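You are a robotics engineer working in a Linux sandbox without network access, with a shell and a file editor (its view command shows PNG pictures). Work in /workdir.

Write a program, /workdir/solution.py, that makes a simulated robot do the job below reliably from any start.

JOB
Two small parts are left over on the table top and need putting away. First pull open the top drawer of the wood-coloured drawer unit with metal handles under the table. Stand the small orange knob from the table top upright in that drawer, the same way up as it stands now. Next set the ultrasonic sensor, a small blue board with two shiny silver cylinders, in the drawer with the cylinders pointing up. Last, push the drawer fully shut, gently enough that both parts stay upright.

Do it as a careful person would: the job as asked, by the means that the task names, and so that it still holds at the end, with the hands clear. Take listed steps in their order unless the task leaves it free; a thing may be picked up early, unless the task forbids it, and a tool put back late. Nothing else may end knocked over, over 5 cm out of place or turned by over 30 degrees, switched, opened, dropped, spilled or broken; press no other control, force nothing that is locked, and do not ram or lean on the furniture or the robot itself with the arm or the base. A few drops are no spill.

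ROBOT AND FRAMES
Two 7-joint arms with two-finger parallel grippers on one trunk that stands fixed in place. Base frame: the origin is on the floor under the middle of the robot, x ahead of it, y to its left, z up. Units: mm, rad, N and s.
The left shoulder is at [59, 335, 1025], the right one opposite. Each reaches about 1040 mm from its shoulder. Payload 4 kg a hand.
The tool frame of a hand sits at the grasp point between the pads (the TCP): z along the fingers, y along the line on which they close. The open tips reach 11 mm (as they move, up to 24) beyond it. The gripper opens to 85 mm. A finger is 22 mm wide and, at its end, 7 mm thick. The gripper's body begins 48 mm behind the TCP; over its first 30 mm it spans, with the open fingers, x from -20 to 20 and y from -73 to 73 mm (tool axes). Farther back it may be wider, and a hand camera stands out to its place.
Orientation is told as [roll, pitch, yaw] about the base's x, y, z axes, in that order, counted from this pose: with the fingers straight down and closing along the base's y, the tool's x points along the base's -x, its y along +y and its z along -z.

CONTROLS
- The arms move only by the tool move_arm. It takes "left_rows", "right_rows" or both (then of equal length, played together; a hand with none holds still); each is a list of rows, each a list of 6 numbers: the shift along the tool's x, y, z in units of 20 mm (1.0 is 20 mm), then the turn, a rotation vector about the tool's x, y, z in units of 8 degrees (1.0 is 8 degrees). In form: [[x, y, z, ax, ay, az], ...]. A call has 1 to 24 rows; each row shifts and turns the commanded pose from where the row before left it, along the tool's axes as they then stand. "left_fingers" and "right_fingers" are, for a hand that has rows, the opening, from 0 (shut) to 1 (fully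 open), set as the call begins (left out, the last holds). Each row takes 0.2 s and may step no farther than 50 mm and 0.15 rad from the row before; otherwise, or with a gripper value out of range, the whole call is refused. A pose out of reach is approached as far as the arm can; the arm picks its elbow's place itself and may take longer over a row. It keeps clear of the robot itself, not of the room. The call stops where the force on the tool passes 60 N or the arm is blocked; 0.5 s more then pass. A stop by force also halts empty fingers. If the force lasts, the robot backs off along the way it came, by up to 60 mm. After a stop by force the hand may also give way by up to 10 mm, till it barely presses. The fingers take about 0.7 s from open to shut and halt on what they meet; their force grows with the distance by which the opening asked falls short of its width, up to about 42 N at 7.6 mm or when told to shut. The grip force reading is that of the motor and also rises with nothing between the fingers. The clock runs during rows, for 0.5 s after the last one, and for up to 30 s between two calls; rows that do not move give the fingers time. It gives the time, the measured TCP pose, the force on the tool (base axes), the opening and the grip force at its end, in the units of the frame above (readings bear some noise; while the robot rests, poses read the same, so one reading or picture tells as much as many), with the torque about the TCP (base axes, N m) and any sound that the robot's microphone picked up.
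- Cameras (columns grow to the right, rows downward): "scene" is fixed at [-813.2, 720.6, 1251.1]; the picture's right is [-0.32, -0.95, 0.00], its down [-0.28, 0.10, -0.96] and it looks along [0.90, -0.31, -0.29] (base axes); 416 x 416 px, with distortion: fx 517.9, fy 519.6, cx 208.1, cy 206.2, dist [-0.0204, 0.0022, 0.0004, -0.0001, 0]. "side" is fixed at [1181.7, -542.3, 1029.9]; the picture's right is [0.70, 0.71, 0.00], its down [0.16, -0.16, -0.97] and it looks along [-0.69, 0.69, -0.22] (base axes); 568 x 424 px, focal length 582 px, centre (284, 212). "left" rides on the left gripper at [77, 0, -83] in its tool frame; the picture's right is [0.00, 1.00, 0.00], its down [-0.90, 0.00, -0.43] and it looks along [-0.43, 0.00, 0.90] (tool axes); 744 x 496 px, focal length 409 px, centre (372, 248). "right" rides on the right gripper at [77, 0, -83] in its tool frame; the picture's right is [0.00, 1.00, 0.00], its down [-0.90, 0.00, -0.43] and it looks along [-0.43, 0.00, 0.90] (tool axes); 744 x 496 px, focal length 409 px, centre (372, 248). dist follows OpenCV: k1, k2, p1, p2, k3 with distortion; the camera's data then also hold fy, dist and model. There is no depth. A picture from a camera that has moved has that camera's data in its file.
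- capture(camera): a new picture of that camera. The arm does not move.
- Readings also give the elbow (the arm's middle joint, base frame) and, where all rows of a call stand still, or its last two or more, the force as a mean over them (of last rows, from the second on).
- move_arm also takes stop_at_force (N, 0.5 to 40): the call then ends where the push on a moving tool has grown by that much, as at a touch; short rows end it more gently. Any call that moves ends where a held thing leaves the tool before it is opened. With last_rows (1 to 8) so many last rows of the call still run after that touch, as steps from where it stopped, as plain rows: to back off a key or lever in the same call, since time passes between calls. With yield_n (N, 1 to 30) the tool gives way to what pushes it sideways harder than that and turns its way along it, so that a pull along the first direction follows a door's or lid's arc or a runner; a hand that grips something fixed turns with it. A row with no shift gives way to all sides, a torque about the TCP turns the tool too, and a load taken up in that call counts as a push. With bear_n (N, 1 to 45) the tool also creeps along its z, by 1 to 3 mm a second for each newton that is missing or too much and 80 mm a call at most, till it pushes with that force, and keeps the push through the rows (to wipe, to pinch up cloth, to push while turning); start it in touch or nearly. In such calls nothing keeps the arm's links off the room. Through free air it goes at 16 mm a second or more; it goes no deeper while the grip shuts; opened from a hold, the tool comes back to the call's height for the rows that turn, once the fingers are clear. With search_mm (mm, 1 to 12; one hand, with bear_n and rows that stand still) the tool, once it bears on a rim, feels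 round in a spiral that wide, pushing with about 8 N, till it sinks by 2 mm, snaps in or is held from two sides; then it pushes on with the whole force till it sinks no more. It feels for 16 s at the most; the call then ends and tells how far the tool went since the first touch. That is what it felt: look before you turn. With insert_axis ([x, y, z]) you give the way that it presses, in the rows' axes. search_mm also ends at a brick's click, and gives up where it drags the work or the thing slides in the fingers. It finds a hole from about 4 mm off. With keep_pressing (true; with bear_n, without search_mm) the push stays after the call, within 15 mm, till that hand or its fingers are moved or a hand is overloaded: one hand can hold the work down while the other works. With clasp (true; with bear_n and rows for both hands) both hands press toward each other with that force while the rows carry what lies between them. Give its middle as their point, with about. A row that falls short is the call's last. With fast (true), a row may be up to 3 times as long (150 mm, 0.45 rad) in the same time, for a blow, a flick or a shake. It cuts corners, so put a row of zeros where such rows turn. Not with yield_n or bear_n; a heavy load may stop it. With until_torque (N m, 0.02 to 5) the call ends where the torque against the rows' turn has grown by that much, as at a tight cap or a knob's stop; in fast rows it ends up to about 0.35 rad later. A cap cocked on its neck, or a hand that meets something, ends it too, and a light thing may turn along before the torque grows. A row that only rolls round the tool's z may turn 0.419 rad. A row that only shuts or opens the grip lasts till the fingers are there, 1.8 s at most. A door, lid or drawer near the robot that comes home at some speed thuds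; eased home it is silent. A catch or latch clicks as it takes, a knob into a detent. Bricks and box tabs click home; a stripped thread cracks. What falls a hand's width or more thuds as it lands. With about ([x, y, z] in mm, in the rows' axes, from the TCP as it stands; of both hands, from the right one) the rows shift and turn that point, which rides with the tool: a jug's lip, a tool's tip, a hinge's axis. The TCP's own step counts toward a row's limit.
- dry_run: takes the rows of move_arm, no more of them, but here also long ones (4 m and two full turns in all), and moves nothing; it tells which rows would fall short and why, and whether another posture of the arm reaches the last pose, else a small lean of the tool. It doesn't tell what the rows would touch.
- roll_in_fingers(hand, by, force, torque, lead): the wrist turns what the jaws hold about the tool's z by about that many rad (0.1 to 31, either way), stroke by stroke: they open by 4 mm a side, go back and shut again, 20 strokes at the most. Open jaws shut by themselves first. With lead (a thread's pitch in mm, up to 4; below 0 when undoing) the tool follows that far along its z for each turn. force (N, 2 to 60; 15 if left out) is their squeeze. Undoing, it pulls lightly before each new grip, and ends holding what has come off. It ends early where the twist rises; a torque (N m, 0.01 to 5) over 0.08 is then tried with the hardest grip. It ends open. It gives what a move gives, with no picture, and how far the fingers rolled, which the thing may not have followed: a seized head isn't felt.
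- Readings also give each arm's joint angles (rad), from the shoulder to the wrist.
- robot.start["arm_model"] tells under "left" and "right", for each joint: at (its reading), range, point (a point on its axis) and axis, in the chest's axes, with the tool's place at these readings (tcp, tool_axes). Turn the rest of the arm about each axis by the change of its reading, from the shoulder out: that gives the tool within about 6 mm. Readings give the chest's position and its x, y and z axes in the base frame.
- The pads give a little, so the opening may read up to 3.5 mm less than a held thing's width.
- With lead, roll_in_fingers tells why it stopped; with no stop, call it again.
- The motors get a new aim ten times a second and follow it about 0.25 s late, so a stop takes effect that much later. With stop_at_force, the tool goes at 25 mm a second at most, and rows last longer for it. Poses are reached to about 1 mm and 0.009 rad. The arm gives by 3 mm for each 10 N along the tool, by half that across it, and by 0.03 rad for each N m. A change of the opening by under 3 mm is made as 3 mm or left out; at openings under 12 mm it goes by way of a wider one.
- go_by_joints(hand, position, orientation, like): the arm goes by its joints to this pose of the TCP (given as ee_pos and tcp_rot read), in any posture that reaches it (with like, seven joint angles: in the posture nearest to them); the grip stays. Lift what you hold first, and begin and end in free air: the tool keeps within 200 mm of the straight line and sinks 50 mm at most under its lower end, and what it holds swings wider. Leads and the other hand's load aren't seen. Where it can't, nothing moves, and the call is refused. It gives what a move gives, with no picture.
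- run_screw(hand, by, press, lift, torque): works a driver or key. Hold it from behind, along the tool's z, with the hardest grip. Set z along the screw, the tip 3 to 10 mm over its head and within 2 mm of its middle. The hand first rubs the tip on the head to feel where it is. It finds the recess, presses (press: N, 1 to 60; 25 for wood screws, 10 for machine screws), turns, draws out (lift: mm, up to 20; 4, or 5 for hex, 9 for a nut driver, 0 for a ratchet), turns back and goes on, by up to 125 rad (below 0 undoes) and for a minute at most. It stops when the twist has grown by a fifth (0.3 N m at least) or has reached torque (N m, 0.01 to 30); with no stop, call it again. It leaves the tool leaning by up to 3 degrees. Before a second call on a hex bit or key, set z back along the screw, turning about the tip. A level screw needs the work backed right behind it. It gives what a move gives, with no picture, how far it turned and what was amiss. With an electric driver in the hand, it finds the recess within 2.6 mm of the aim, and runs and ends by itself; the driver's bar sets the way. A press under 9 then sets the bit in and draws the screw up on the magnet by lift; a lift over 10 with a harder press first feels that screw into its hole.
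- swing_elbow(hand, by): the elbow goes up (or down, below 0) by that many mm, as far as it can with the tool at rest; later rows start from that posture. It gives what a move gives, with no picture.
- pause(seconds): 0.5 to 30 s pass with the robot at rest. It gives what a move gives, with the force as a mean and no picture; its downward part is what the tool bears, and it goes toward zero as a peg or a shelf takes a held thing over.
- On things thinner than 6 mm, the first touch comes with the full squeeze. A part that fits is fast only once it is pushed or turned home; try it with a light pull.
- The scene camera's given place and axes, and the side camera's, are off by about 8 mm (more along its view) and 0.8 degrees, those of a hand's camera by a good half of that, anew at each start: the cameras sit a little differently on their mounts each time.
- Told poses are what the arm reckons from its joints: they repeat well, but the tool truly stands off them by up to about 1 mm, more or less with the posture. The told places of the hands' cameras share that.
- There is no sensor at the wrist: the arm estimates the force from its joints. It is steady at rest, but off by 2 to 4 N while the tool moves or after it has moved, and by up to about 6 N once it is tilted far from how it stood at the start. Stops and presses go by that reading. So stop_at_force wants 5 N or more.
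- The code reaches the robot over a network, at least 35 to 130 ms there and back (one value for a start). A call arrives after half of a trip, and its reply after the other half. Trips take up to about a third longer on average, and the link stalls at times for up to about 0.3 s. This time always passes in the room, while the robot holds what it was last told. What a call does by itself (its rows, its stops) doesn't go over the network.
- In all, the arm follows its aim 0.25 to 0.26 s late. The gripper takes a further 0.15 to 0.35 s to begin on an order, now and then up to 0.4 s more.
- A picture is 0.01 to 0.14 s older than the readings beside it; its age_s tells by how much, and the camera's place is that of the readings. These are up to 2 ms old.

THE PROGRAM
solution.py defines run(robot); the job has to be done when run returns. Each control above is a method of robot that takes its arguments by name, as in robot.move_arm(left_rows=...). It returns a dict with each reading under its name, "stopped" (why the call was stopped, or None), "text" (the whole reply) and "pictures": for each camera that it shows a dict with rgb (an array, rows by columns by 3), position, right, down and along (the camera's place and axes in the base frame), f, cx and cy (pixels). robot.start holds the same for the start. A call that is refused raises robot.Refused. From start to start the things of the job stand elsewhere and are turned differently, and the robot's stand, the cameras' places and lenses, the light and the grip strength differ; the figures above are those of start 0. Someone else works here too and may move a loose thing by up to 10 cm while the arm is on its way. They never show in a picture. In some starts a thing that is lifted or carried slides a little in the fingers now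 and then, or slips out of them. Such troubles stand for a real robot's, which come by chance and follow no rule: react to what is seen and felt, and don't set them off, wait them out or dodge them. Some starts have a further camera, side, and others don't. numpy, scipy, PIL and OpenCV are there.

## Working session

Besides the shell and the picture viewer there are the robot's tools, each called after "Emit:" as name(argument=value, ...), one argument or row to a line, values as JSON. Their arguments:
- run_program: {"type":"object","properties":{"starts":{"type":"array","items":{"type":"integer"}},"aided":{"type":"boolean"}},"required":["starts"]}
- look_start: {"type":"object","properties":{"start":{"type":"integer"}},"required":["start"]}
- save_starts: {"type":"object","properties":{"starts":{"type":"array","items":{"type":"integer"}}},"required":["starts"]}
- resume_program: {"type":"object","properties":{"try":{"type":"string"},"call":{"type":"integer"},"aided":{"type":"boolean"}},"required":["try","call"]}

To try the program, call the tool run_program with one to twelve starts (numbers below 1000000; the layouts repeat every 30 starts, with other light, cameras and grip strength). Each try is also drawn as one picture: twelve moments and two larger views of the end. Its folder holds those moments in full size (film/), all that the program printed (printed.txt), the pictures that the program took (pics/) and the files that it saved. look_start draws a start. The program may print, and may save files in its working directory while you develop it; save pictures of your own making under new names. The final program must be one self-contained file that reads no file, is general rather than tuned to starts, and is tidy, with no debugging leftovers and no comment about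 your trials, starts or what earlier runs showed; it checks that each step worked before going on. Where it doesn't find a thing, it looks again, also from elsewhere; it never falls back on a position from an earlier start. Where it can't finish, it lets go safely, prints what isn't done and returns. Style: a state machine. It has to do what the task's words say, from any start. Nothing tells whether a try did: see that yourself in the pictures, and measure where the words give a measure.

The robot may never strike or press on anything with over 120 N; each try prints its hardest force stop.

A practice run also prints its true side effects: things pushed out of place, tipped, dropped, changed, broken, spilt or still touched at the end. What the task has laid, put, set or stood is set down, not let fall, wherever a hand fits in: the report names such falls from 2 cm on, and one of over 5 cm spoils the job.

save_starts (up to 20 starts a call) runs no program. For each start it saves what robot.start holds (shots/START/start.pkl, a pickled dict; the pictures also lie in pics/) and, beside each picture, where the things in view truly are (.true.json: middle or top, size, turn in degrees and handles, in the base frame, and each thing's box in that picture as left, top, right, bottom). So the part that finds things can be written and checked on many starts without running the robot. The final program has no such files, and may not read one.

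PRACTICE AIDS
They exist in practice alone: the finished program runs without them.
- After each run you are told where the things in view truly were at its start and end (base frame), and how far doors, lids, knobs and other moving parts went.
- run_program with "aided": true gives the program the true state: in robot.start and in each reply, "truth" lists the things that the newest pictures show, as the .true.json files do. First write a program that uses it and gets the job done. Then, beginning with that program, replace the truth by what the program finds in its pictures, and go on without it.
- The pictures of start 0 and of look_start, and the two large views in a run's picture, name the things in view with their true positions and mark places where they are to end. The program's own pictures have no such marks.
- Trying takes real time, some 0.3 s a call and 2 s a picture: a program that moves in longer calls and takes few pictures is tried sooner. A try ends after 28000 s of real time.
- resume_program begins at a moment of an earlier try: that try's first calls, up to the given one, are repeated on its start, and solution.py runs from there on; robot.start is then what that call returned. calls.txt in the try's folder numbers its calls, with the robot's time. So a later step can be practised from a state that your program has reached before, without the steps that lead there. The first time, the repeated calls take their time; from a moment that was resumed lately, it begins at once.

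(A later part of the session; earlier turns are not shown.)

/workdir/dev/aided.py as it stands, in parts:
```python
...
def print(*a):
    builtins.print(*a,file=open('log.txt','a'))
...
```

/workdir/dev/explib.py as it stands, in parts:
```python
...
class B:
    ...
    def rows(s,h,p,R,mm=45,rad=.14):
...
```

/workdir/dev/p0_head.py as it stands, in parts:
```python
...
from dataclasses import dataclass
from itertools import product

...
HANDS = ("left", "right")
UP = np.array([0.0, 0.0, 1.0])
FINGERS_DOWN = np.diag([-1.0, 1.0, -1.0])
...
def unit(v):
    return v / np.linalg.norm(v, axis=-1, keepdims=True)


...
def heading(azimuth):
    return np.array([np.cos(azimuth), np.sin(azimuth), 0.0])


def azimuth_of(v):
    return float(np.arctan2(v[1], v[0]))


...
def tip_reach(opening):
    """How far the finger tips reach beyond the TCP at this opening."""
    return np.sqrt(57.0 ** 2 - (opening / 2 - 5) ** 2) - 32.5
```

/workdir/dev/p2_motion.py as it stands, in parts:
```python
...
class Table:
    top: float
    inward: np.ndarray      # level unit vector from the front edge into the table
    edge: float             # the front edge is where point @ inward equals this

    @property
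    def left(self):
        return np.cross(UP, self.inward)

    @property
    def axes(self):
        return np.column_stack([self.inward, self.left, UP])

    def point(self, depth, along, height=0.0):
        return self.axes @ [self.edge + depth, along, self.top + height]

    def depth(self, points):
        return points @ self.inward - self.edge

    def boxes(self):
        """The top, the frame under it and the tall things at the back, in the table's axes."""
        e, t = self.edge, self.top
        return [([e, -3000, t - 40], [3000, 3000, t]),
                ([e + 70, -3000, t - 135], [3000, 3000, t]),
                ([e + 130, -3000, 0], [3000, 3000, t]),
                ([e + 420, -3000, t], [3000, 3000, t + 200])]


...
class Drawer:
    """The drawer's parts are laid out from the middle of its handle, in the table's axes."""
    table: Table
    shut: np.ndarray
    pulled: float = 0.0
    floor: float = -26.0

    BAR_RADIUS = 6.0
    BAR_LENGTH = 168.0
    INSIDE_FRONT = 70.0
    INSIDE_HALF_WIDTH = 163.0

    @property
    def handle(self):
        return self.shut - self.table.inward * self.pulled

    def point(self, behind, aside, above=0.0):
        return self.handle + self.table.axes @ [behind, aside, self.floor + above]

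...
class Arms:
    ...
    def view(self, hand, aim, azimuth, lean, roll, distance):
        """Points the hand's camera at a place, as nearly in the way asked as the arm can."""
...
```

View /workdir/view/a.jpg

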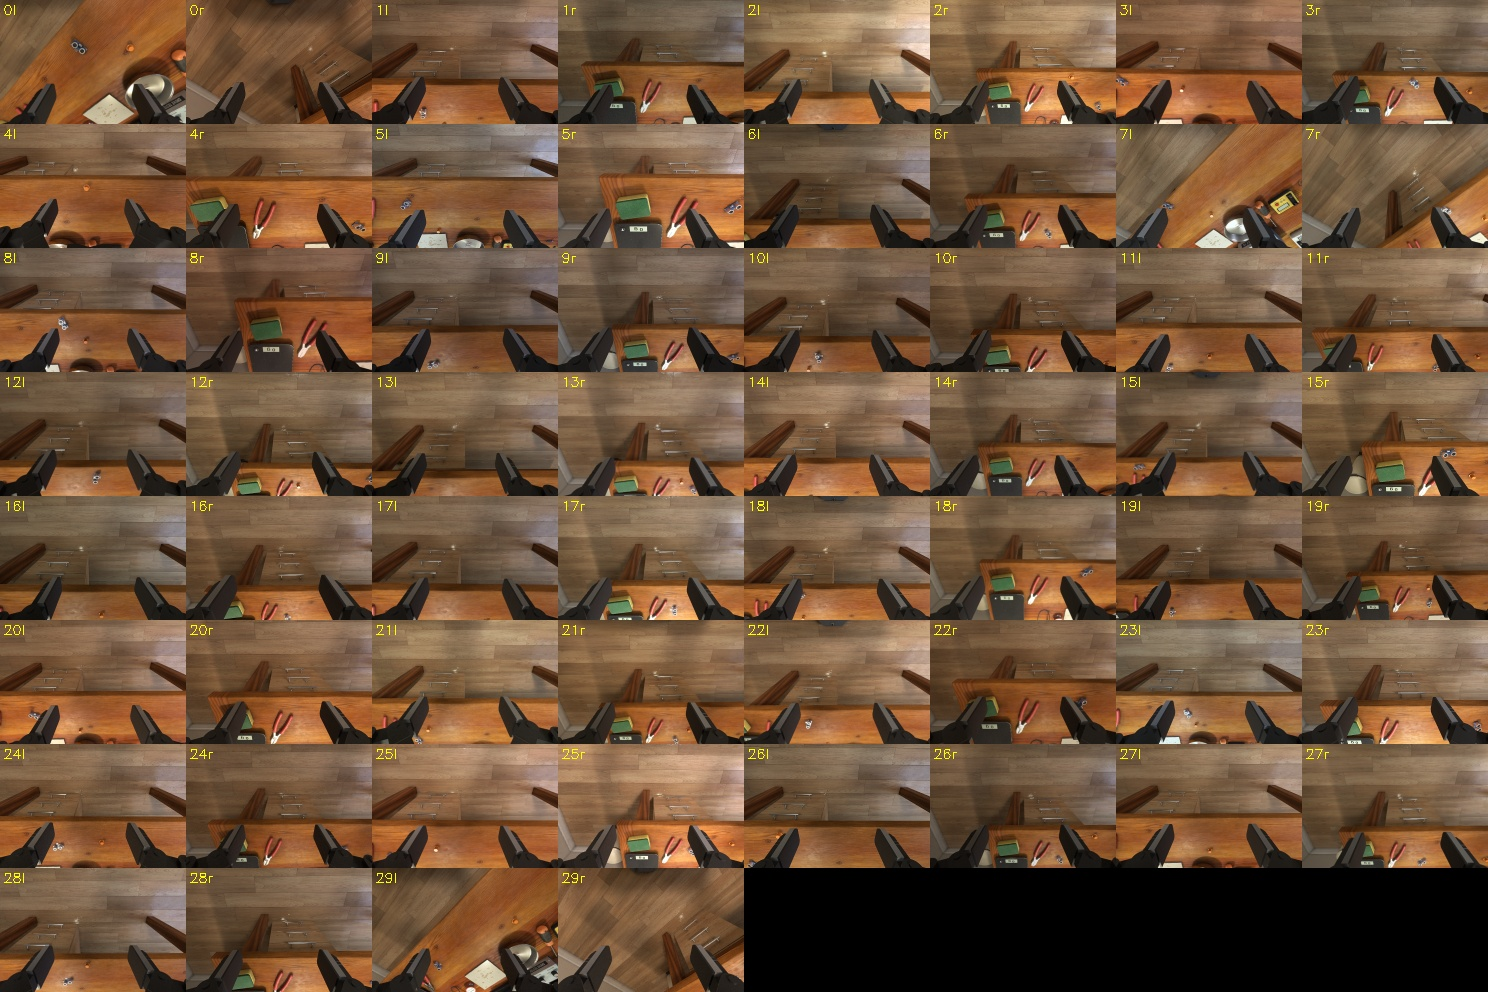

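```bash
cd /workdir && cat > dev/p1a_pics.py <<'E'


# ---------------------------------------------------------------- pictures

class Picture:
    """A hand camera's picture. The mount holds that camera's measured shift and turn."""

    def __init__(self, shot, mount, tool_position, tool_frame, opening):
        self.rgb = np.asarray(shot["rgb"], np.float32)
        self.mount = mount
        self.told_position = np.array(shot["position"], float)
        self.told_axes = Rotation.from_matrix(
            np.column_stack([shot["right"], shot["down"], shot["along"]])).as_matrix()
        self.lens = np.array([[shot["f"], 0, shot["cx"] - 0.5], [0, shot["f"], shot["cy"] - 0.5], [0, 0, 1]])
        self.free = np.ones(self.rgb.shape[:2], np.float32)
        inner, tip = opening / 2 - 1.5, tip_reach(opening) + 1.5
        for side in (-1, 1):
            finger = [(x * half, side * y, z) for x in (-1, 1) for half, y, z in (
                (12, inner, tip), (12, inner + 10, tip), (12, inner, tip - 38))]
            knuckle = [(x * half, side * y, z) for x in (-1, 1) for half, y, z in (
                (13, inner + 2, tip - 20), (16, inner + 16, tip - 20), (21, inner + 40, tip - 48),
                (21, 75, -55), (21, 0, -55))]
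            for corners in (finger, knuckle):
                pixels = self.project(tool_position + np.array(corners) @ tool_frame.T)
                cv2.fillConvexPoly(self.free, cv2.convexHull(pixels.astype(np.int32)), 0)

    def pose(self, mount=None):
        mount = self.mount if mount is None else mount
        return (self.told_position + self.told_axes @ mount[:3],
                self.told_axes @ Rotation.from_rotvec(mount[3:]).as_matrix())

    def project(self, points):
        position, axes = self.pose()
        seen = (points - position) @ axes @ self.lens.T
        return np.where(seen[..., 2:] > 5, seen[..., :2] / np.maximum(seen[..., 2:], 5), -1000.0)

    def on_level(self, pixels, height, mount=None):
        """Where the rays through these pixels meet a level plane."""
        position, axes = self.pose(mount)
        rays = np.column_stack([pixels, np.ones(len(pixels))]) @ np.linalg.inv(self.lens).T @ axes.T
        return position + rays * (height - position[2]) / np.minimum(rays[:, 2:], -1e-3)

    def sample(self, image, points):
        """The image's values at an array of rows of points, and which of the points are in view."""
        pixels = self.project(points).astype(np.float32)
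        values = cv2.remap(image, pixels, None, cv2.INTER_LINEAR, borderMode=cv2.BORDER_REPLICATE)
        return values, cv2.remap(self.free, pixels, None, cv2.INTER_LINEAR) > 0.99

    def logs(self, blur):
        return np.log(cv2.GaussianBlur(self.rgb, (0, 0), blur) + 8)

    def warmth(self, blur):
        """High for orange, low for grey and blue, much the same in light and shade."""
        logs = self.logs(blur)
        return logs[..., 0] - logs[..., 2]


def grid(origin, across, down, columns, rows):
    """Points on a plane, at these distances from the origin along two directions."""
    return origin + rows[:, None, None] * down + columns[None, :, None] * across


def level_grid(centre, reach, step):
    steps = np.arange(-reach, reach + step / 2, step)
    return grid(centre, heading(0), heading(-np.pi / 2), steps, steps)


# ---------------------------------------------------------------- finding the table

def find_edge(pictures, top):
    """The table, from the line where the grey floor gives way to the orange top."""
    points = level_grid(np.array([500.0, 0.0, top]), 1000, 5.0)
    slopes = np.zeros(points.shape[:2] + (2,))
    for picture in pictures:
        warmth, seen = picture.sample(picture.warmth(2.5), points)
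        seen = cv2.erode(seen.astype(np.uint8), np.ones((3, 3)))
        down, across = np.gradient(warmth)
        slopes += np.clip(np.stack([across, -down], -1), -0.15, 0.15) * seen[..., None]
    used = slopes.any(-1)
    best = (40.0, None)
    for azimuth in np.radians(np.arange(-75.0, 75.1, 1.0)):
        inward = heading(azimuth)
        bins = np.maximum(points[used] @ inward / 5, 0).astype(int)
        rise = np.convolve(np.bincount(bins, slopes[used] @ inward[:2], 100), np.ones(8), "same") * 5
        rise[:50] = 0
        if rise.max() > best[0]:
            best = (rise.max(), Table(top, inward, 5.0 * rise.argmax()))
    return best[1] and fit_edge(pictures, best[1])


def fit_edge(pictures, table):
    """Fits the edge finely. From outside, the lower side of the top is what stands out."""
    depths, found = np.arange(-45.0, 45.0), []
    for picture in pictures:
        level = -Table.THICKNESS if table.depth(picture.pose()[0]) < 0 else 0.0
        along = picture.pose()[0] @ table.left + np.arange(-500.0, 500.0, 2.0)
        points = grid(table.point(0, 0, level), table.inward, table.left, depths, along)
        warmth, seen = picture.sample(picture.warmth(1.2), points)
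        slope = np.gradient(cv2.GaussianBlur(warmth, (9, 9), 2), axis=1)
        clear = seen[:, 25:-25].all(1) & ((slope * seen).max(1) > 0.025)
        found.append(np.column_stack([along, depths[(slope * seen).argmax(1)]])[clear])
    along, depth = np.vstack(found).T
    if len(along) < 60:
        return None
    offset, skew = least_squares(lambda line: line[0] + line[1] * along - depth,
                                 [np.median(depth), 0.0], loss="cauchy", f_scale=3.0).x
    inward = unit(table.inward - skew * table.left)
    return Table(table.top, inward, table.point(offset, 0) @ inward)


def calibrate(pictures, table, aim):
    """Measures one camera's mount, and returns the table's height, from views of the same grain."""
    sift, found = cv2.SIFT_create(2500, contrastThreshold=0.015), []
    points = level_grid(aim, 330, 0.9)
    for picture in pictures:
        grey, seen = picture.sample(picture.logs(0.6)[..., 1], points)
        grain = np.clip(128 + 400 * (grey - cv2.GaussianBlur(grey, (0, 0), 12)), 0, 255).astype(np.uint8)
        mask = cv2.erode((seen & (table.depth(points) > 0)).astype(np.uint8), np.ones((9, 9)))
        keys, marks = sift.detectAndCompute(grain, mask)
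        spots = np.array([key.pt for key in keys]).reshape(-1, 2)
        places = points[0, 0] + spots @ [points[0, 1] - points[0, 0], points[1, 0] - points[0, 0]]
        found.append((picture, places, marks))
    pairs = []
    for (a, at_a, marks_a), (b, at_b, marks_b) in combinations(found, 2):
        if min(len(at_a), len(at_b)) < 20:
            continue
        matches = np.array([(m.queryIdx, m.trainIdx) for m, n in cv2.BFMatcher().knnMatch(marks_a, marks_b, 2)
                            if m.distance < 0.85 * n.distance], int).reshape(-1, 2)
        from_a, from_b = at_a[matches[:, 0]], at_b[matches[:, 1]]
        near = np.linalg.norm(from_a - from_b, axis=1) < 90
        if near.sum() < 12:
            continue
        from_a, from_b = from_a[near], from_b[near]
        flat = cv2.findHomography(from_a[:, :2], from_b[:, :2], cv2.RANSAC, 1.5)[1].ravel() > 0
        if flat.sum() >= 12:
            pairs.append((a, a.project(from_a[flat]), b, b.project(from_b[flat])))
    if len(pairs) < 2:
        return None

    def misfit(x):
        gaps = [(a.on_level(in_a, x[6], x[:6]) - b.on_level(in_b, x[6], x[:6]))[:, :2].ravel()
                * np.sqrt(min(1.0, 25 / len(in_a))) for a, in_a, b, in_b in pairs]
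        return np.concatenate(gaps + [x[:3] / 3, x[3:6] / 0.006])

    fit = least_squares(misfit, np.append(np.zeros(6), table.top), loss="soft_l1",
                        x_scale=[1, 1, 1, 0.003, 0.003, 0.003, 1])
    pictures[0].mount[:] = fit.x[:6]
    calibrate.info=[len(p[1]) for p in pairs],round(float(np.sqrt(np.mean(fit.fun**2))),2)
    return fit.x[6]
E
sed -i 's/^from itertools import product/from itertools import combinations, product/' dev/p0_head.py
python3 - <<'E'
s=open('/workdir/dev/p2_motion.py').read()
s=s.replace("""the front edge is where point @ inward equals this
""","""the front edge is where point @ inward equals this

    THICKNESS = 36.0
""")
open('/workdir/dev/p2_motion.py','w').write(s)
E
cat > dev/lib.py <<'E'
import pickle,glob,json,os,sys,time
src=''.join(open('/workdir/dev/'+f).read() for f in ['p0_head.py','p2_motion.py','p1a_pics.py','p1b_handle.py','p1c_parts.py'] if os.path.exists('/workdir/dev/'+f))
exec(compile(src,'parts','exec'))
def truth(i):
    th={}
    for f in glob.glob(f'/workdir/shots/{i%30}/pics/*.true.json'):
        for t in json.load(open(f))['things']: th.setdefault(t['name'],t)
    return th
def true_handle(i):
    d=truth(i).get('top pedestal drawer') or dict(handles=[[712.,-170,516]],axis=[-1,0,0])
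    return np.array(d['handles'][0],float),-unit(np.array(d['axis'],float))
def true_table(i):
    H,n=true_handle(i); return Table(760.,n,H@n-97)
def start_pics(s,mounts):
    return [Picture(s['pictures'][h],mounts[h],np.array(s[h+'_ee_pos']),Rotation.from_euler('xyz',s[h+'_tcp_rot']).as_matrix()@FINGERS_DOWN,s[h+'_opening']) for h in HANDS]
def load(d,mounts=None):
    mounts=mounts or {h:np.zeros(6) for h in HANDS}; out=[]
    for f in sorted(glob.glob(d+'/c*.pkl')):
        o=pickle.load(open(f,'rb')); p=Picture(o['pic'],mounts[o['hand']],o['pos'],o['axes'],o['op'])
        p.tag=o['tag']; p.hand=o['hand']; p.truth={t['name']:t for t in o.get('truth') or []}; p.file=f; p.tool=(o['pos'],o['axes']); p.op=o['op']; out.append(p)
    return out,mounts
def runs(pat='00[78]'):
    return [(int(d.split('start')[-1]),d) for d in sorted(glob.glob(f'/workdir/runs/{pat}_start*')) if glob.glob(d+'/c*.pkl')]
def montage(ims,cols,out='/workdir/view/a.jpg'):
    ims=[np.clip(i,0,255).astype(np.uint8) for i in ims]; ims=[np.dstack([i]*3) if i.ndim==2 else i for i in ims]
    while len(ims)%cols: ims.append(ims[0]*0)
    cv2.imwrite(out,np.vstack([np.hstack(ims[r:r+cols]) for r in range(0,len(ims),cols)])[:,:,::-1])
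E
cat > dev/t1.py <<'E'
from lib import *
for i in range(30):
    s=pickle.load(open(f'/workdir/shots/{i}/start.pkl','rb')); t0=time.time()
    T=find_edge(start_pics(s,{h:np.zeros(6) for h in HANDS}),750.); G=true_table(i)
    print(i,T and (round(np.degrees(azimuth_of(T.inward)-azimuth_of(G.inward)),1),round(G.depth(T.point(0,0)))),end='; ')
print(time.time()-t0)
cal={}
for i,d in runs():
    P,M=load(d); G=true_table(i); T=Table(750.,G.inward,G.edge)
    for h in HANDS:
        c=[p for p in P if p.hand==h and p.tag.startswith('cal')]
        if not c: continue
        aim=c[1].on_level(np.array([[372.,248]]),750.)[0]; t0=time.time()
        z=calibrate(c,T,aim); print(i,h,z and round(z,1),M[h][:3].round(1),np.degrees(M[h][3:]).round(2),calibrate.info,round(time.time()-t0,1))
    T.top=z; T=fit_edge([p for p in P if p.tag.startswith('cal')],T); print('   edge',round(np.degrees(azimuth_of(T.inward)-azimuth_of(G.inward)),2),round(G.depth(T.point(0,0)),1))
    cal[d]=M
pickle.dump(cal,open('/workdir/dev/cal.pkl','wb'))
E
cd dev && python3 t1.py
```

```text
0 (np.float64(-0.1), 3); 1 (np.float64(0.9), 9); 2 (np.float64(-0.0), 8); 3 (np.float64(-1.0), 8); 4 (np.float64(0.0), 3); 5 (np.float64(0.1), 12); 6 (np.float64(-0.6), 12); 7 (np.float64(0.2), 6); 8 (np.float64(0.0), 8); 9 (np.float64(0.1), 9); 10 (np.float64(-0.3), 17); 11 (np.float64(0.1), 20); 12 (np.float64(0.6), 10); 13 (np.float64(2.4), 4); 14 (np.float64(-0.5), 16); 15 (np.float64(0.4), 9); 16 (np.float64(-0.7), 9); 17 (np.float64(-0.1), 12); 18 (np.float64(-0.8), 13); 19 (np.float64(-0.5), 11); 20 (np.float64(-0.3), 16); 21 (np.float64(0.8), 15); 22 (np.float64(-0.9), 11); 23 (np.float64(-0.4), 8); 24 (np.float64(0.3), 11); 25 (np.float64(-0.3), 14); 26 (np.float64(-0.5), 15); 27 (np.float64(1.1), 12); 28 (np.float64(0.3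), 11); 29 (np.float64(-0.3), 8); 0.2673349380493164
0 left 762.1 [-2.1 -1.1  2.4] [ 0.12  0.19 -0.28] ([317, 201, 328], 0.12) 0.7
   edge 0.19 4.2
5 left 760.6 [ 0.2 -2.4  3.5] [ 0.24 -0.09 -0.39] ([268, 336, 462], 0.15) 0.6
5 right 760.6 [ 1.7 -1.7 -1. ] [ 0.42  0.46 -0.02] ([188, 156, 178], 0.25) 0.6
   edge 0.13 4.8
1 left 760.5 [1.1 3.5 0.1] [-0.33  0.91 -0.5 ] ([313, 309, 530], 0.1) 0.6
1 right 762.0 [  0.4   0.6 -13.6] [ 1.15  0.18 -0.14] ([104, 120, 130], 0.68) 0.6
   edge -0.38 3.0
11 left 760.8 [-0.3 -4.1  1.2] [ 0.36  0.66 -0.16] ([57, 58, 117], 0.31) 0.6
11 right 760.7 [ 0.6 -3.9  0.4] [0.37 0.06 0.01] ([243, 281, 369], 0.23) 0.6
   edge 0.03 4.9
14 left 761.4 [ 8.4 -2.3  1. ] [ 0.03 -0.54  0.85] ([246, 269, 423], 0.2) 0.6
14 right 762.5 [ 6.7  0.1 -4.8] [0.14 0.23 0.05] ([110, 111, 112], 0.76) 0.7
   edge -0.71 4.7
2 left 760.3 [ 1.1 -0.6 -6.2] [-0.18  0.16 -0.14] ([80, 81, 130], 0.3) 0.6
2 right 759.1 [-2.1 -2.7 -5.2] [-0.35  0.49 -0.06] ([159, 222, 287], 0.2) 0.6
   edge -0.2 6.4
21 left 761.5 [ 0.6  5.5 -9.6] [ 0.47  0.14 -0.1 ] ([90, 104, 90], 0.86) 0.7
21 right 760.4 [-0.1 -1.7 -2.3] [0.36 0.24 0.34] ([165, 159, 154], 0.15) 0.6
   edge 0.17 5.4
29 left 759.1 [ 0.6 -1.5 -1.4] [-0.23 -0.25 -0.21] ([83, 78, 64], 0.33) 0.8
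   edge -0.18 5.8
3 left 760.9 [0.3 2.4 1.1] [ 0.29 -0.11 -0.39] ([87, 83, 136], 0.25) 0.6
3 right 759.5 [1.  7.6 0.7] [ 0.22 -0.49  0.26] ([149, 134, 171], 0.29) 0.6
   edge -0.21 5.2
4 left 760.8 [  2.3   3.6 -12.3] [-0.65 -0.1   0.03] ([146, 185, 293], 0.2) 0.6
4 right 760.9 [-0.   2.9  4.6] [-0.13  0.07 -0.06] ([271, 216, 385], 0.14) 0.6
   edge -0.34 5.7
6 left 760.6 [ 3.2  0.6 -2.3] [ 0.43 -0.19  0.21] ([261, 285, 499], 0.09) 0.7
6 right 760.7 [ 2.2 -1.2 -6.7] [-0.42 -0.27  0.64] ([171, 158, 245], 0.25) 0.6
   edge -0.12 5.8
8 left 759.1 [-1.4 -2.7 -3. ] [-0.58  0.31 -0.34] ([185, 170, 344], 0.15) 0.6
8 right 761.8 [ 0.5 -1.7 -4.4] [-0.42 -0.54  0.02] ([191, 197, 291], 0.35) 0.7
   edge -0.22 5.7
9 left 760.3 [-1.3 -0.2 -0.1] [-0.11 -0.    0.52] ([308, 320, 498], 0.09) 0.7
9 right 761.5 [ 1.4  2.1 -1.8] [-0.07  0.04  0.18] ([295, 244, 347], 0.24) 0.6
   edge 0.04 5.0
```

```bash
cd /workdir/dev && sed -i 's/^    calibrate.info=.*/    calibrate.info=[len(p[1]) for p in pairs],round(float(np.sqrt(np.mean(fit.fun**2))),2); calibrate.pairs=pairs/' p1a_pics.py && cat > t2.py <<'E'
from lib import *
ims=[]
for i,h in ((1,'right'),(14,'right'),(21,'left')):
    P,M=load(f'/workdir/runs/008_start{i}'); G=true_table(i); T=Table(750.,G.inward,G.edge)
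    c=[p for p in P if p.hand==h and p.tag.startswith('cal')]
    aim=c[1].on_level(np.array([[372.,248]]),750.)[0]; z=calibrate(c,T,aim)
    for a,ia,b,ib in calibrate.pairs:
        im=(a.rgb*(0.6+0.4*a.free[...,None])).astype(np.uint8).copy(); g=a.project(b.on_level(ib,z))-ia
        for q,e in zip(ia,g): cv2.line(im,tuple(q.astype(int)),tuple((q+e*10).astype(int)),(0,255,0),1); cv2.circle(im,tuple(q.astype(int)),2,(0,0,255),-1)
        ims.append(cv2.resize(im,None,fx=.66,fy=.66,interpolation=cv2.INTER_AREA))
montage(ims,3)
E
python3 t2.py
```

```text
(no output)
```

View /workdir/view/a.jpg

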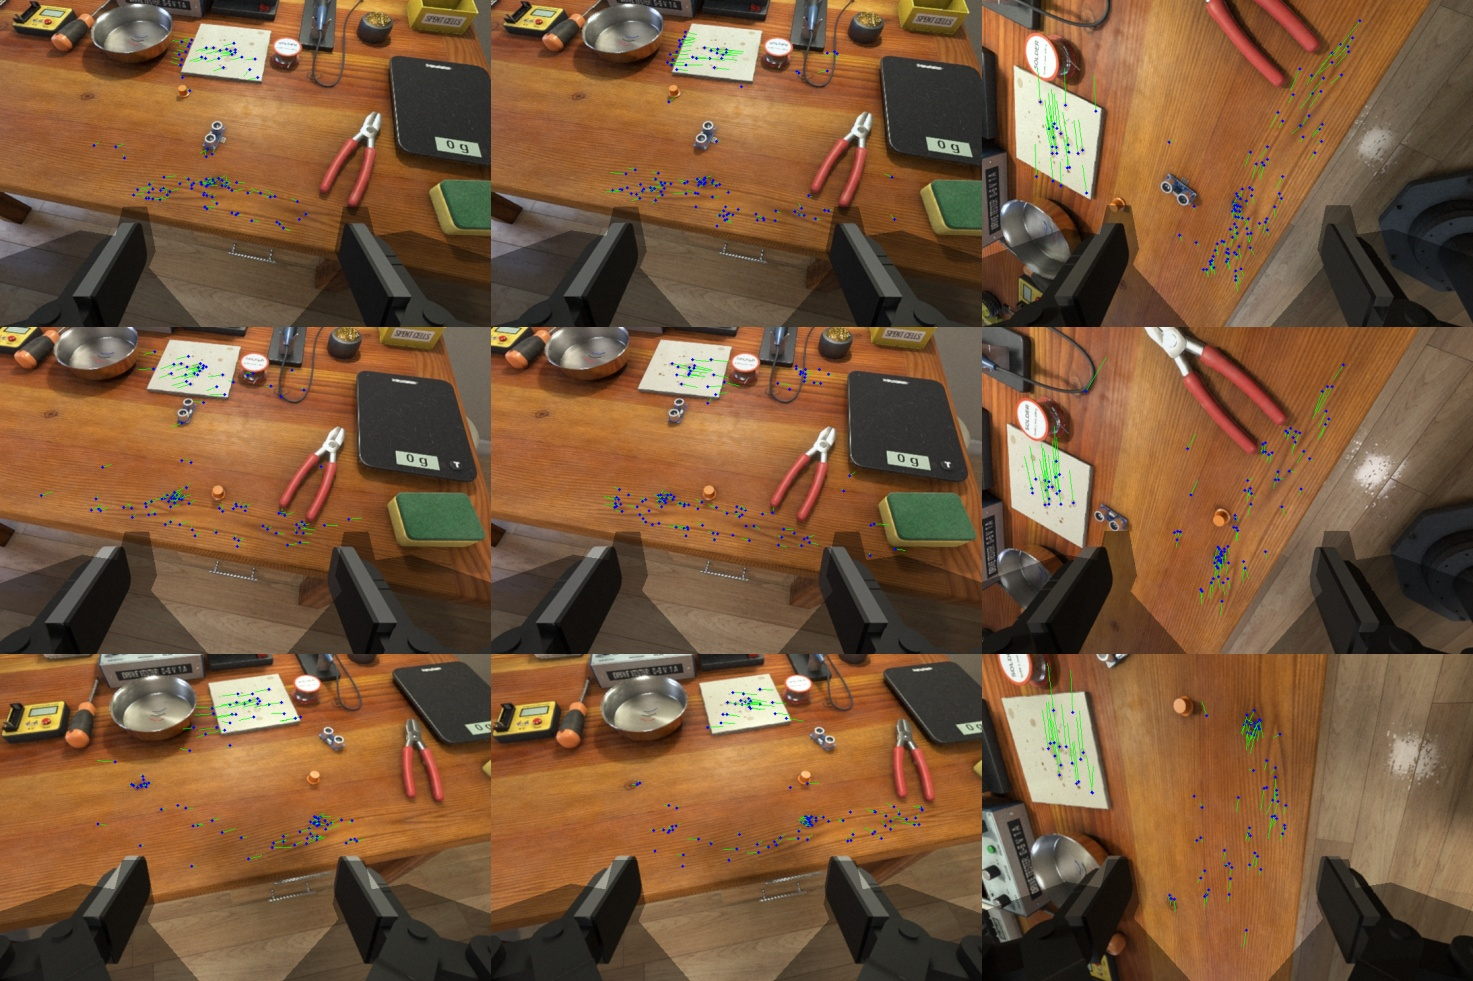

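```bash
cd /workdir/dev && python3 - <<'E'
s=open('p1a_pics.py').read()
s=s.replace("""        mask = cv2.erode((seen & (table.depth(points) > 0)).astype(np.uint8), np.ones((9, 9)))
        keys, marks = sift.detectAndCompute(grain, mask)
""","""        warmth = picture.sample(picture.warmth(1.5), points)[0]
        seen &= table.depth(points) > 0
        wood = seen & (warmth > 0.6 * np.median(warmth[seen]))
        keys, marks = sift.detectAndCompute(grain, cv2.erode(wood.astype(np.uint8), np.ones((13, 13))))
""")
s=s.replace('table.top), loss="soft_l1",','table.top), loss="soft_l1", f_scale=0.5,')
s=s.replace("x[:3] / 3, x[3:6] / 0.006","x[:3] / 8, x[3:6] / 0.016")
open('p1a_pics.py','w').write(s)
E
python3 t1.py | tail -n +2 | paste - - | cut -c1-200
```

```text
0 left 762.0 [-2.3 -1.3  3.7] [ 0.09  0.22 -0.32] ([311, 192, 322], 0.12) 0.7	   edge 0.25 5.0
5 left 760.0 [ 0.6 -3.8  6.6] [ 0.04 -0.17 -0.04] ([266, 317, 458], 0.09) 0.7	5 right 759.6 [ 0.8 -3.7  4.2] [ 0.16  0.61 -0.52] ([163, 145, 170], 0.17) 0.6
   edge 0.2 5.7	1 left 760.5 [1.  3.4 0.2] [-0.33  0.92 -0.55] ([304, 306, 529], 0.08) 0.7
1 right 760.1 [-0.7 -2.3  2. ] [ 0.72  0.38 -0.58] ([82, 86, 109], 0.28) 0.6	   edge 0.18 5.4
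11 left 760.8 [-0.  -4.4  3.2] [ 0.32  0.61 -0.02] ([58, 63, 115], 0.29) 0.7	11 right 760.3 [ 0.8 -4.4  2.9] [ 0.31  0.04 -0.02] ([224, 254, 367], 0.1) 0.6
   edge 0.03 5.5	14 left 761.3 [ 8.5 -2.6  1.8] [-0.01 -0.56  0.92] ([242, 261, 418], 0.18) 0.7
14 right 760.7 [ 6.4 -1.7  3.4] [-0.13  0.29 -0.07] ([82, 94, 98], 0.28) 0.6	   edge -0.47 6.1
2 left 760.5 [ 1.2  0.1 -8.6] [-0.09  0.14 -0.16] ([78, 85, 128], 0.3) 0.7	2 right 759.0 [-1.  -2.8 -5.9] [-0.37  0.31  0.19] ([156, 187, 280], 0.14) 0.6
   edge -0.16 6.0	21 left 760.3 [ 0.4  4.5 -3.6] [ 0.34  0.16 -0.19] ([69, 76, 72], 0.3) 0.6
21 right 760.5 [-0.1 -1.6 -4.3] [0.37 0.24 0.33] ([166, 163, 157], 0.15) 0.6	   edge -0.07 5.9
29 left 759.1 [ 0.8 -1.4 -2. ] [-0.21 -0.28 -0.06] ([79, 77, 68], 0.35) 0.7	   edge -0.33 5.1
3 left 760.9 [0.5 2.2 2.1] [ 0.26 -0.15 -0.36] ([87, 79, 138], 0.24) 0.6	3 right 759.4 [0.5 7.5 1.5] [ 0.2  -0.4   0.15] ([136, 123, 168], 0.23) 0.6
   edge -0.18 5.5	4 left 760.9 [  2.1   4.  -14.2] [-0.6  -0.07 -0.02] ([143, 182, 290], 0.14) 0.7
4 right 760.5 [0.9 2.2 7.4] [-0.22 -0.1   0.15] ([267, 207, 379], 0.08) 0.6	   edge -0.2 5.9
6 left 760.7 [ 3.4  1.2 -4.2] [ 0.51 -0.23  0.29] ([257, 279, 483], 0.08) 0.6	6 right 760.3 [ 0.6 -1.5 -4.2] [-0.47  0.01  0.21] ([143, 159, 245], 0.14) 0.6
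   edge 0.06 5.7	8 left 759.1 [-1.7 -2.7 -4. ] [-0.56  0.35 -0.46] ([180, 164, 343], 0.14) 0.6
8 right 761.3 [ 0.7 -2.1 -2.5] [-0.47 -0.57 -0.  ] ([166, 167, 290], 0.14) 0.6	   edge -0.08 5.8
9 left 760.3 [-1.2 -0.4  0.6] [-0.13 -0.02  0.63] ([308, 309, 491], 0.09) 0.6	9 right 761.1 [ 1.5  1.8 -0.2] [-0.12  0.03  0.22] ([264, 220, 347], 0.12) 0.6
   edge 0.07 5.4	
```

```bash
cd /workdir/dev && sed -i 's/H@n-97/H@n-92/' lib.py && cat > t2.py <<'E'
from lib import *
cal=pickle.load(open('cal.pkl','rb')); ims=[]
for i,d in runs():
    if i not in (0,2,5,11,21,29,6): continue
    P,M=load(d,cal[d]); H,n=true_handle(i); l=np.cross(UP,n)
    row=[]
    for p in P:
        if p.tag not in('ha','hb','hc'): continue
        c=p.pose()[0]; r=H-c; r=unit(r-l*(r@l)); dn=np.cross(r,l)
        g=grid(H,-l,dn*np.sign(-dn[2]),np.arange(-120,120,.5),np.arange(-22,22,.5))
        rgb,s=p.sample(p.rgb,g); w,_=p.sample(p.warmth(1.),g)
        im=np.vstack([rgb*1.3,np.dstack([w*220+30]*3)]).copy()
        for x in(240-168,240+168): im[:12,x]=(0,255,0); im[88:100,x]=(0,255,0)
        for y in (32,56,120,144): im[y,:25]=(0,255,0); im[y,-25:]=(0,255,0)
        ims.append(im)
montage(ims,3)
E
python3 t2.py
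```

```text
(no output)
```

View /workdir/view/a.jpg

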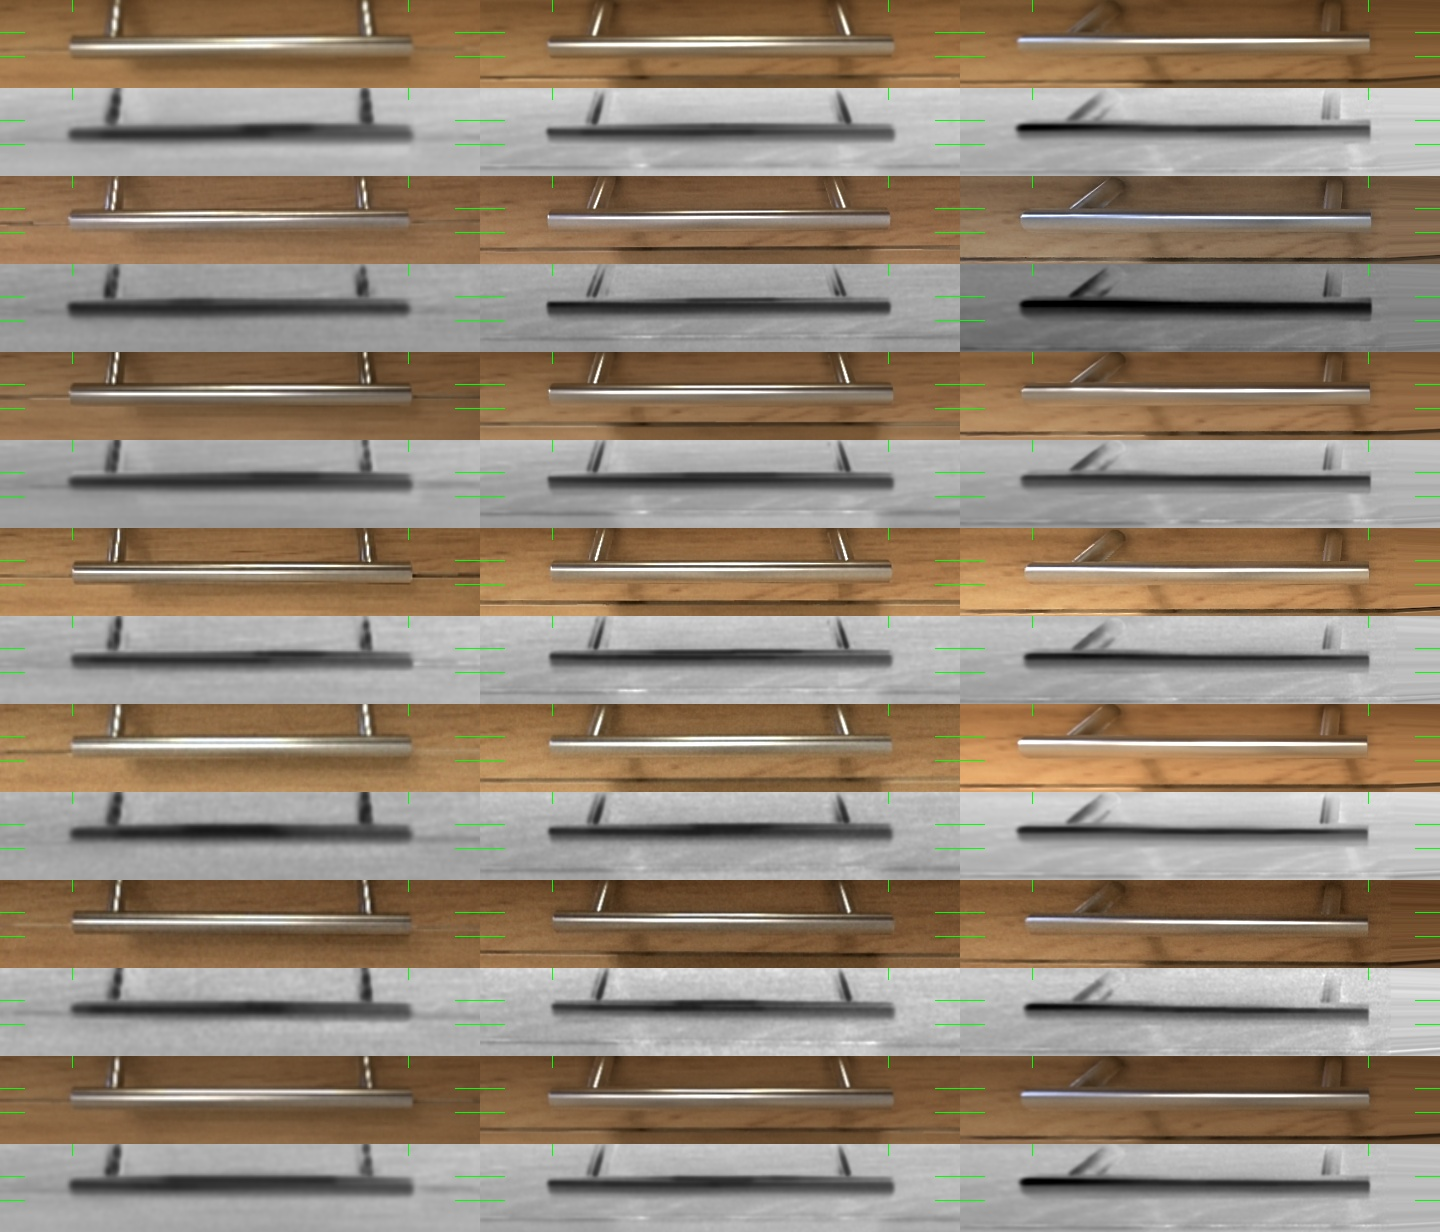

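```bash
cd /workdir/dev && sed -i 's/BAR_LENGTH = 168.0/BAR_LENGTH = 170.0/' p2_motion.py && cat > p1b_handle.py <<'E'


# ---------------------------------------------------------------- finding the handle

def find_handles(picture, table):
    """The middles of the metal bars under the table, highest first. A bar's length gives its distance."""
    step, camera = 0.002, picture.pose()[0]
    dips, sides = np.arange(0.0, 1.7, step), np.arange(-1.0, 1.0, step)

    def ray(dip, side):
        return np.stack(np.broadcast_arrays(np.cos(dip), side, -np.sin(dip)), -1) @ table.axes.T

    warmth, seen = picture.sample(picture.warmth(1.0), camera + 300 * ray(dips[:, None], sides))
    grey = cv2.morphologyEx(warmth, cv2.MORPH_BLACKHAT, np.ones((35, 1))) * seen
    grey = cv2.morphologyEx(grey, cv2.MORPH_OPEN, np.ones((1, 41)))
    bars = []
    for x, y, width, height, area in cv2.connectedComponentsWithStats((grey > 0.15).astype(np.uint8))[2][1:]:
        around = np.s_[max(y - 2, 0):y + height + 2, max(x - 8, 0):x + width + 8]
        if width < 80 or not 10 < width ** 2 / area < 45 or not seen[around].all():
            continue
        patch = grey[around]
        profile = patch.max(0)
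        first = np.argmax(profile > np.median(profile[8:28]) / 2) - 0.5
        last = len(profile) - 0.5 - np.argmax(profile[::-1] > np.median(profile[-28:-8]) / 2)
        weights = np.minimum(patch, np.median(profile) / 2).sum(1)
        middle = camera + Drawer.BAR_LENGTH / ((last - first) * step) * ray(
            np.average(dips[around[0]], weights=weights), sides[around[1]][0] + (first + last) / 2 * step)
        if 0 < table.depth(middle) < 200 and 100 < middle[2] < table.top - 60:
            bars.append(middle)
    return sorted(bars, key=lambda middle: -middle[2])
E
cat > t2.py <<'E'
from lib import *
cal=pickle.load(open('cal.pkl','rb')); ims=[]
for i,d in runs():
    P,M=load(d,cal[d]); H,n=true_handle(i); T=true_table(i)
    print(i,[(p.tag,[((b-H)@T.axes).round().astype(int).tolist() for b in find_handles(p,T)]) for p in P if p.tag in('ha','hb','hc')])
    for p in P:
        t=p.truth.get('spare knob')
        if not t or not(p.tag.startswith('cal') or p.tag in('hover_knob','near_knob')): continue
        c=np.array(t['centre']); c[2]=775
        g=level_grid(c,24.75,.5); rgb,s=p.sample(p.rgb,g)
        if s[50,50]: ims.append(rgb)
montage(ims,15)
E
python3 t2.py
```

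```text
0 [('ha', [[30, 16, -45], [26, 15, -212], [-3, -2, -355]]), ('hb', [[-4, 0, 3], [26, 15, -196]]), ('hc', [[-5, 0, 5], [-5, 0, -143]])]
5 [('ha', [[-3, 1, 5], [-5, 1, -138], [-3, -1, -349]]), ('hb', [[-1, 1, 2], [-2, 0, -146]]), ('hc', [[-3, 0, 3], [-4, 0, -145]])]
1 [('ha', [[-5, 1, 8], [-4, 1, -138], [-1, -1, -352]]), ('hb', [[-2, 1, 2], [-2, 0, -144]]), ('hc', [[86, -35, -60]])]
11 [('ha', [[-5, 0, 10], [-4, 0, -138], [-1, 0, -353]]), ('hb', [[-2, 0, 4], [-2, 0, -144], [-3, -1, -348]]), ('hc', [[-2, 0, 3], [-3, -1, -143], [-2, -1, -350]])]
14 [('ha', [[27, 17, -40], [-6, 0, -134], [-2, 1, -354]]), ('hb', [[-4, 0, 4], [-4, 1, -142]]), ('hc', [[-4, 1, 4], [-4, 0, -144], [-2, 1, -353]])]
2 [('ha', [[-3, -1, 4], [32, 15, -221], [-2, -1, -355]]), ('hb', [[-1, 0, 2], [-2, 0, -145]]), ('hc', [[-2, 1, 2], [-2, 0, -147], [-3, 0, -354]])]
21 [('ha', [[34, 16, -46], [32, 15, -214], [0, -2, -354]]), ('hb', [[-1, 0, 3], [33, 16, -198]]), ('hc', [[-4, 1, 4], [-4, 1, -143], [-4, 1, -350]])]
29 [('ha', [[33, 15, -45], [31, 16, -214], [-2, 1, -348]]), ('hb', [[-1, -1, 3], [33, 15, -200]]), ('hc', [[-2, 1, 1], [-2, 1, -145], [-2, 1, -350]])]
3 [('ha', [[-11, 0, 15], [30, 15, -213], [-2, 2, -355]]), ('hb', [[-4, -4, 3], [29, 14, -196]]), ('hc', [[-5, -1, -145]])]
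4 [('ha', [[-19, 11, 27], [-4, 0, -142], [-2, -1, -354]]), ('hb', [[-2, -1, 3]]), ('hc', [[33, -12, -21], [-2, 0, -351]])]
6 [('ha', [[-4, -1, 9], [-6, 1, -132], [-2, -1, -347]]), ('hb', [[-3, 0, 4], [30, 16, -197]]), ('hc', [[-4, 0, 4], [-4, 0, -143], [-3, 0, -350]])]
8 [('ha', [[-7, 3, 13], [-5, 3, -133], [-2, 2, -348]]), ('hb', [[-5, 3, 7], [-5, 3, -141]]), ('hc', [[82, -29, -53]])]
9 [('ha', [[-10, 2, 18], [-4, 1, -137], [-2, 1, -352]]), ('hb', [[-4, -1, 6], [-3, 0, -142]]), ('hc', [[-4, 0, 5], [-3, 0, -143], [-3, 0, -350]])]
```

View /workdir/view/a.jpg

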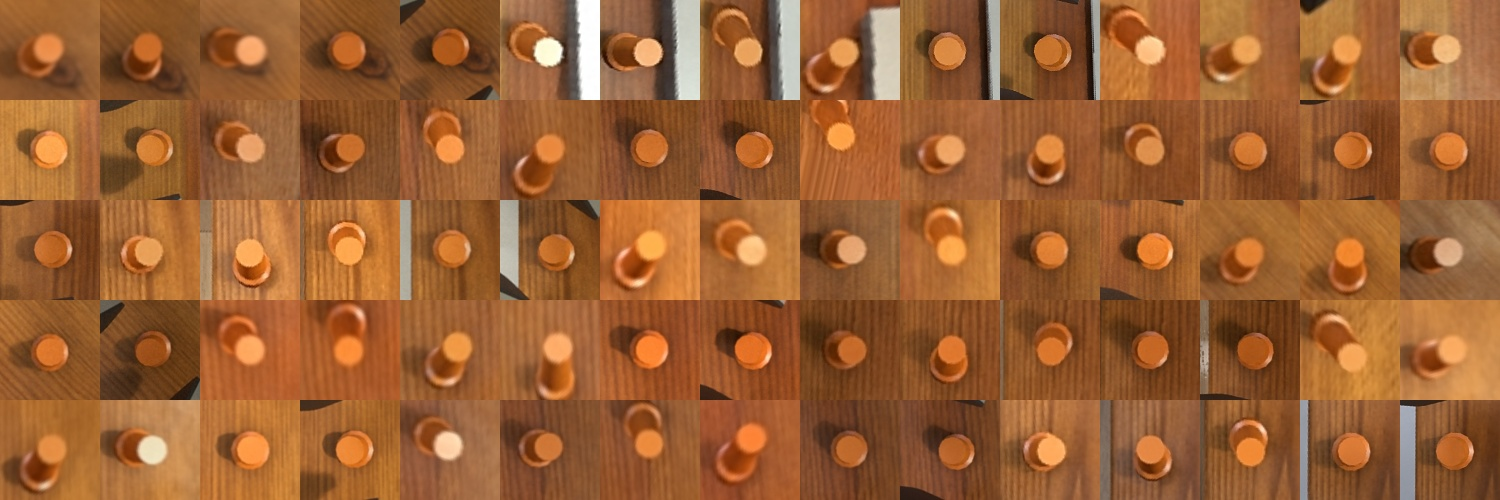

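```bash
cd /workdir/dev && python3 - <<'E'
s=open('p1b_handle.py').read()
s=s.replace("""    grey = cv2.morphologyEx(warmth, cv2.MORPH_BLACKHAT, np.ones((35, 1))) * seen
    grey = cv2.morphologyEx(grey, cv2.MORPH_OPEN, np.ones((1, 41)))
""","""    without_posts = cv2.morphologyEx(warmth, cv2.MORPH_CLOSE, np.ones((1, 41)))
    grey = cv2.morphologyEx(without_posts, cv2.MORPH_BLACKHAT, np.ones((35, 1))) * seen
""")
s=s.replace("""        middle = camera + Drawer.BAR_LENGTH / ((last - first) * step) * ray(
            np.average(dips[around[0]], weights=weights), sides[around[1]][0] + (first + last) / 2 * step)
""","""        distance = Drawer.BAR_LENGTH / ((last - first) * step) + Drawer.BAR_RADIUS
        middle = camera + distance * ray(np.average(dips[around[0]], weights=weights),
                                         sides[around[1]][0] + (first + last) / 2 * step)
""")
open('p1b_handle.py','w').write(s)
E
cat > t2.py <<'E'
from lib import *
cal=pickle.load(open('cal.pkl','rb')); ims=[]
for i,d in runs():
    P,M=load(d,cal[d]); H,n=true_handle(i); T=true_table(i)
    print(i,[(p.tag,[((b-H)@T.axes).round().astype(int).tolist() for b in find_handles(p,T)][:2]) for p in P if p.tag in('ha','hb','hc')])
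    for p in P:
        t=p.truth.get('ultrasonic sensor')
        if not t or not(p.tag.startswith('cal') or p.tag in('hover_nsor','near_nsor','put_nsor')): continue
        c=np.array(t['centre']); c[2]=t['foot_top_z'][0]+16; a=np.radians(t['yaw']); st=np.arange(-31,31,.5)
        g=grid(c,heading(a+np.pi/2),heading(a),st,st[18:-18]); rgb,s=p.sample(p.rgb,g)
        if s[44,62]: ims.append(rgb)
montage(ims,12)
E
python3 t2.py
```

```text
0 [('ha', [[0, 0, -1], [-2, -1, -148]]), ('hb', [[0, 0, 0], [0, -1, -151]]), ('hc', [[0, 3, 1], [-1, 1, -149]])]
5 [('ha', [[1, 1, -2], [0, 0, -150]]), ('hb', [[3, 1, -2], [1, 0, -151]]), ('hc', [[1, 2, -1], [-1, 1, -150]])]
1 [('ha', [[2, 0, -2], [0, 0, -148]]), ('hb', [[3, 1, -2], [3, 0, -152]]), ('hc', [[85, -32, -60]])]
11 [('ha', [[2, 0, -1], [1, 0, -149]]), ('hb', [[2, 0, 0], [2, 0, -150]]), ('hc', [[3, 3, 0], [1, 2, -150]])]
14 [('ha', [[0, 0, 0], [1, 0, -149]]), ('hb', [[0, 0, 0], [1, 0, -151]]), ('hc', [[1, 4, 1], [0, 3, -150]])]
2 [('ha', [[3, -1, -4], [2, 0, -153]]), ('hb', [[4, 0, -2], [3, 0, -152]]), ('hc', [[3, 3, -2], [1, 2, -153]])]
21 [('ha', [[3, 0, -2], [4, -1, -154]]), ('hb', [[3, 0, -1], [4, 0, -151]]), ('hc', [[1, 4, 1], [0, 3, -149]])]
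29 [('ha', [[2, -1, -2], [3, 1, -151]]), ('hb', [[4, -1, -1], [4, 0, -152]]), ('hc', [[3, 4, -2], [2, 3, -152]])]
3 [('ha', [[1, -3, -2], [2, -1, -152]]), ('hb', [[1, -4, -1], [1, -2, -152]]), ('hc', [[-1, 1, -153]])]
4 [('ha', [[-16, 10, 23], [1, -2, -152]]), ('hb', [[2, -2, -2]]), ('hc', [[38, -16, -25], [1, -3, -360]])]
6 [('ha', [[1, 0, 1], [2, 0, -150]]), ('hb', [[2, 0, 0], [2, 0, -150]]), ('hc', [[1, 3, 0], [0, 2, -150]])]
8 [('ha', [[0, 3, 3], [0, 2, -146]]), ('hb', [[-1, 3, 3], [0, 3, -148]]), ('hc', [[80, -25, -53]])]
9 [('ha', [[1, 0, 2], [1, 1, -147]]), ('hb', [[1, -1, 2], [1, 0, -148]]), ('hc', [[1, 2, 1], [0, 1, -149]])]
```

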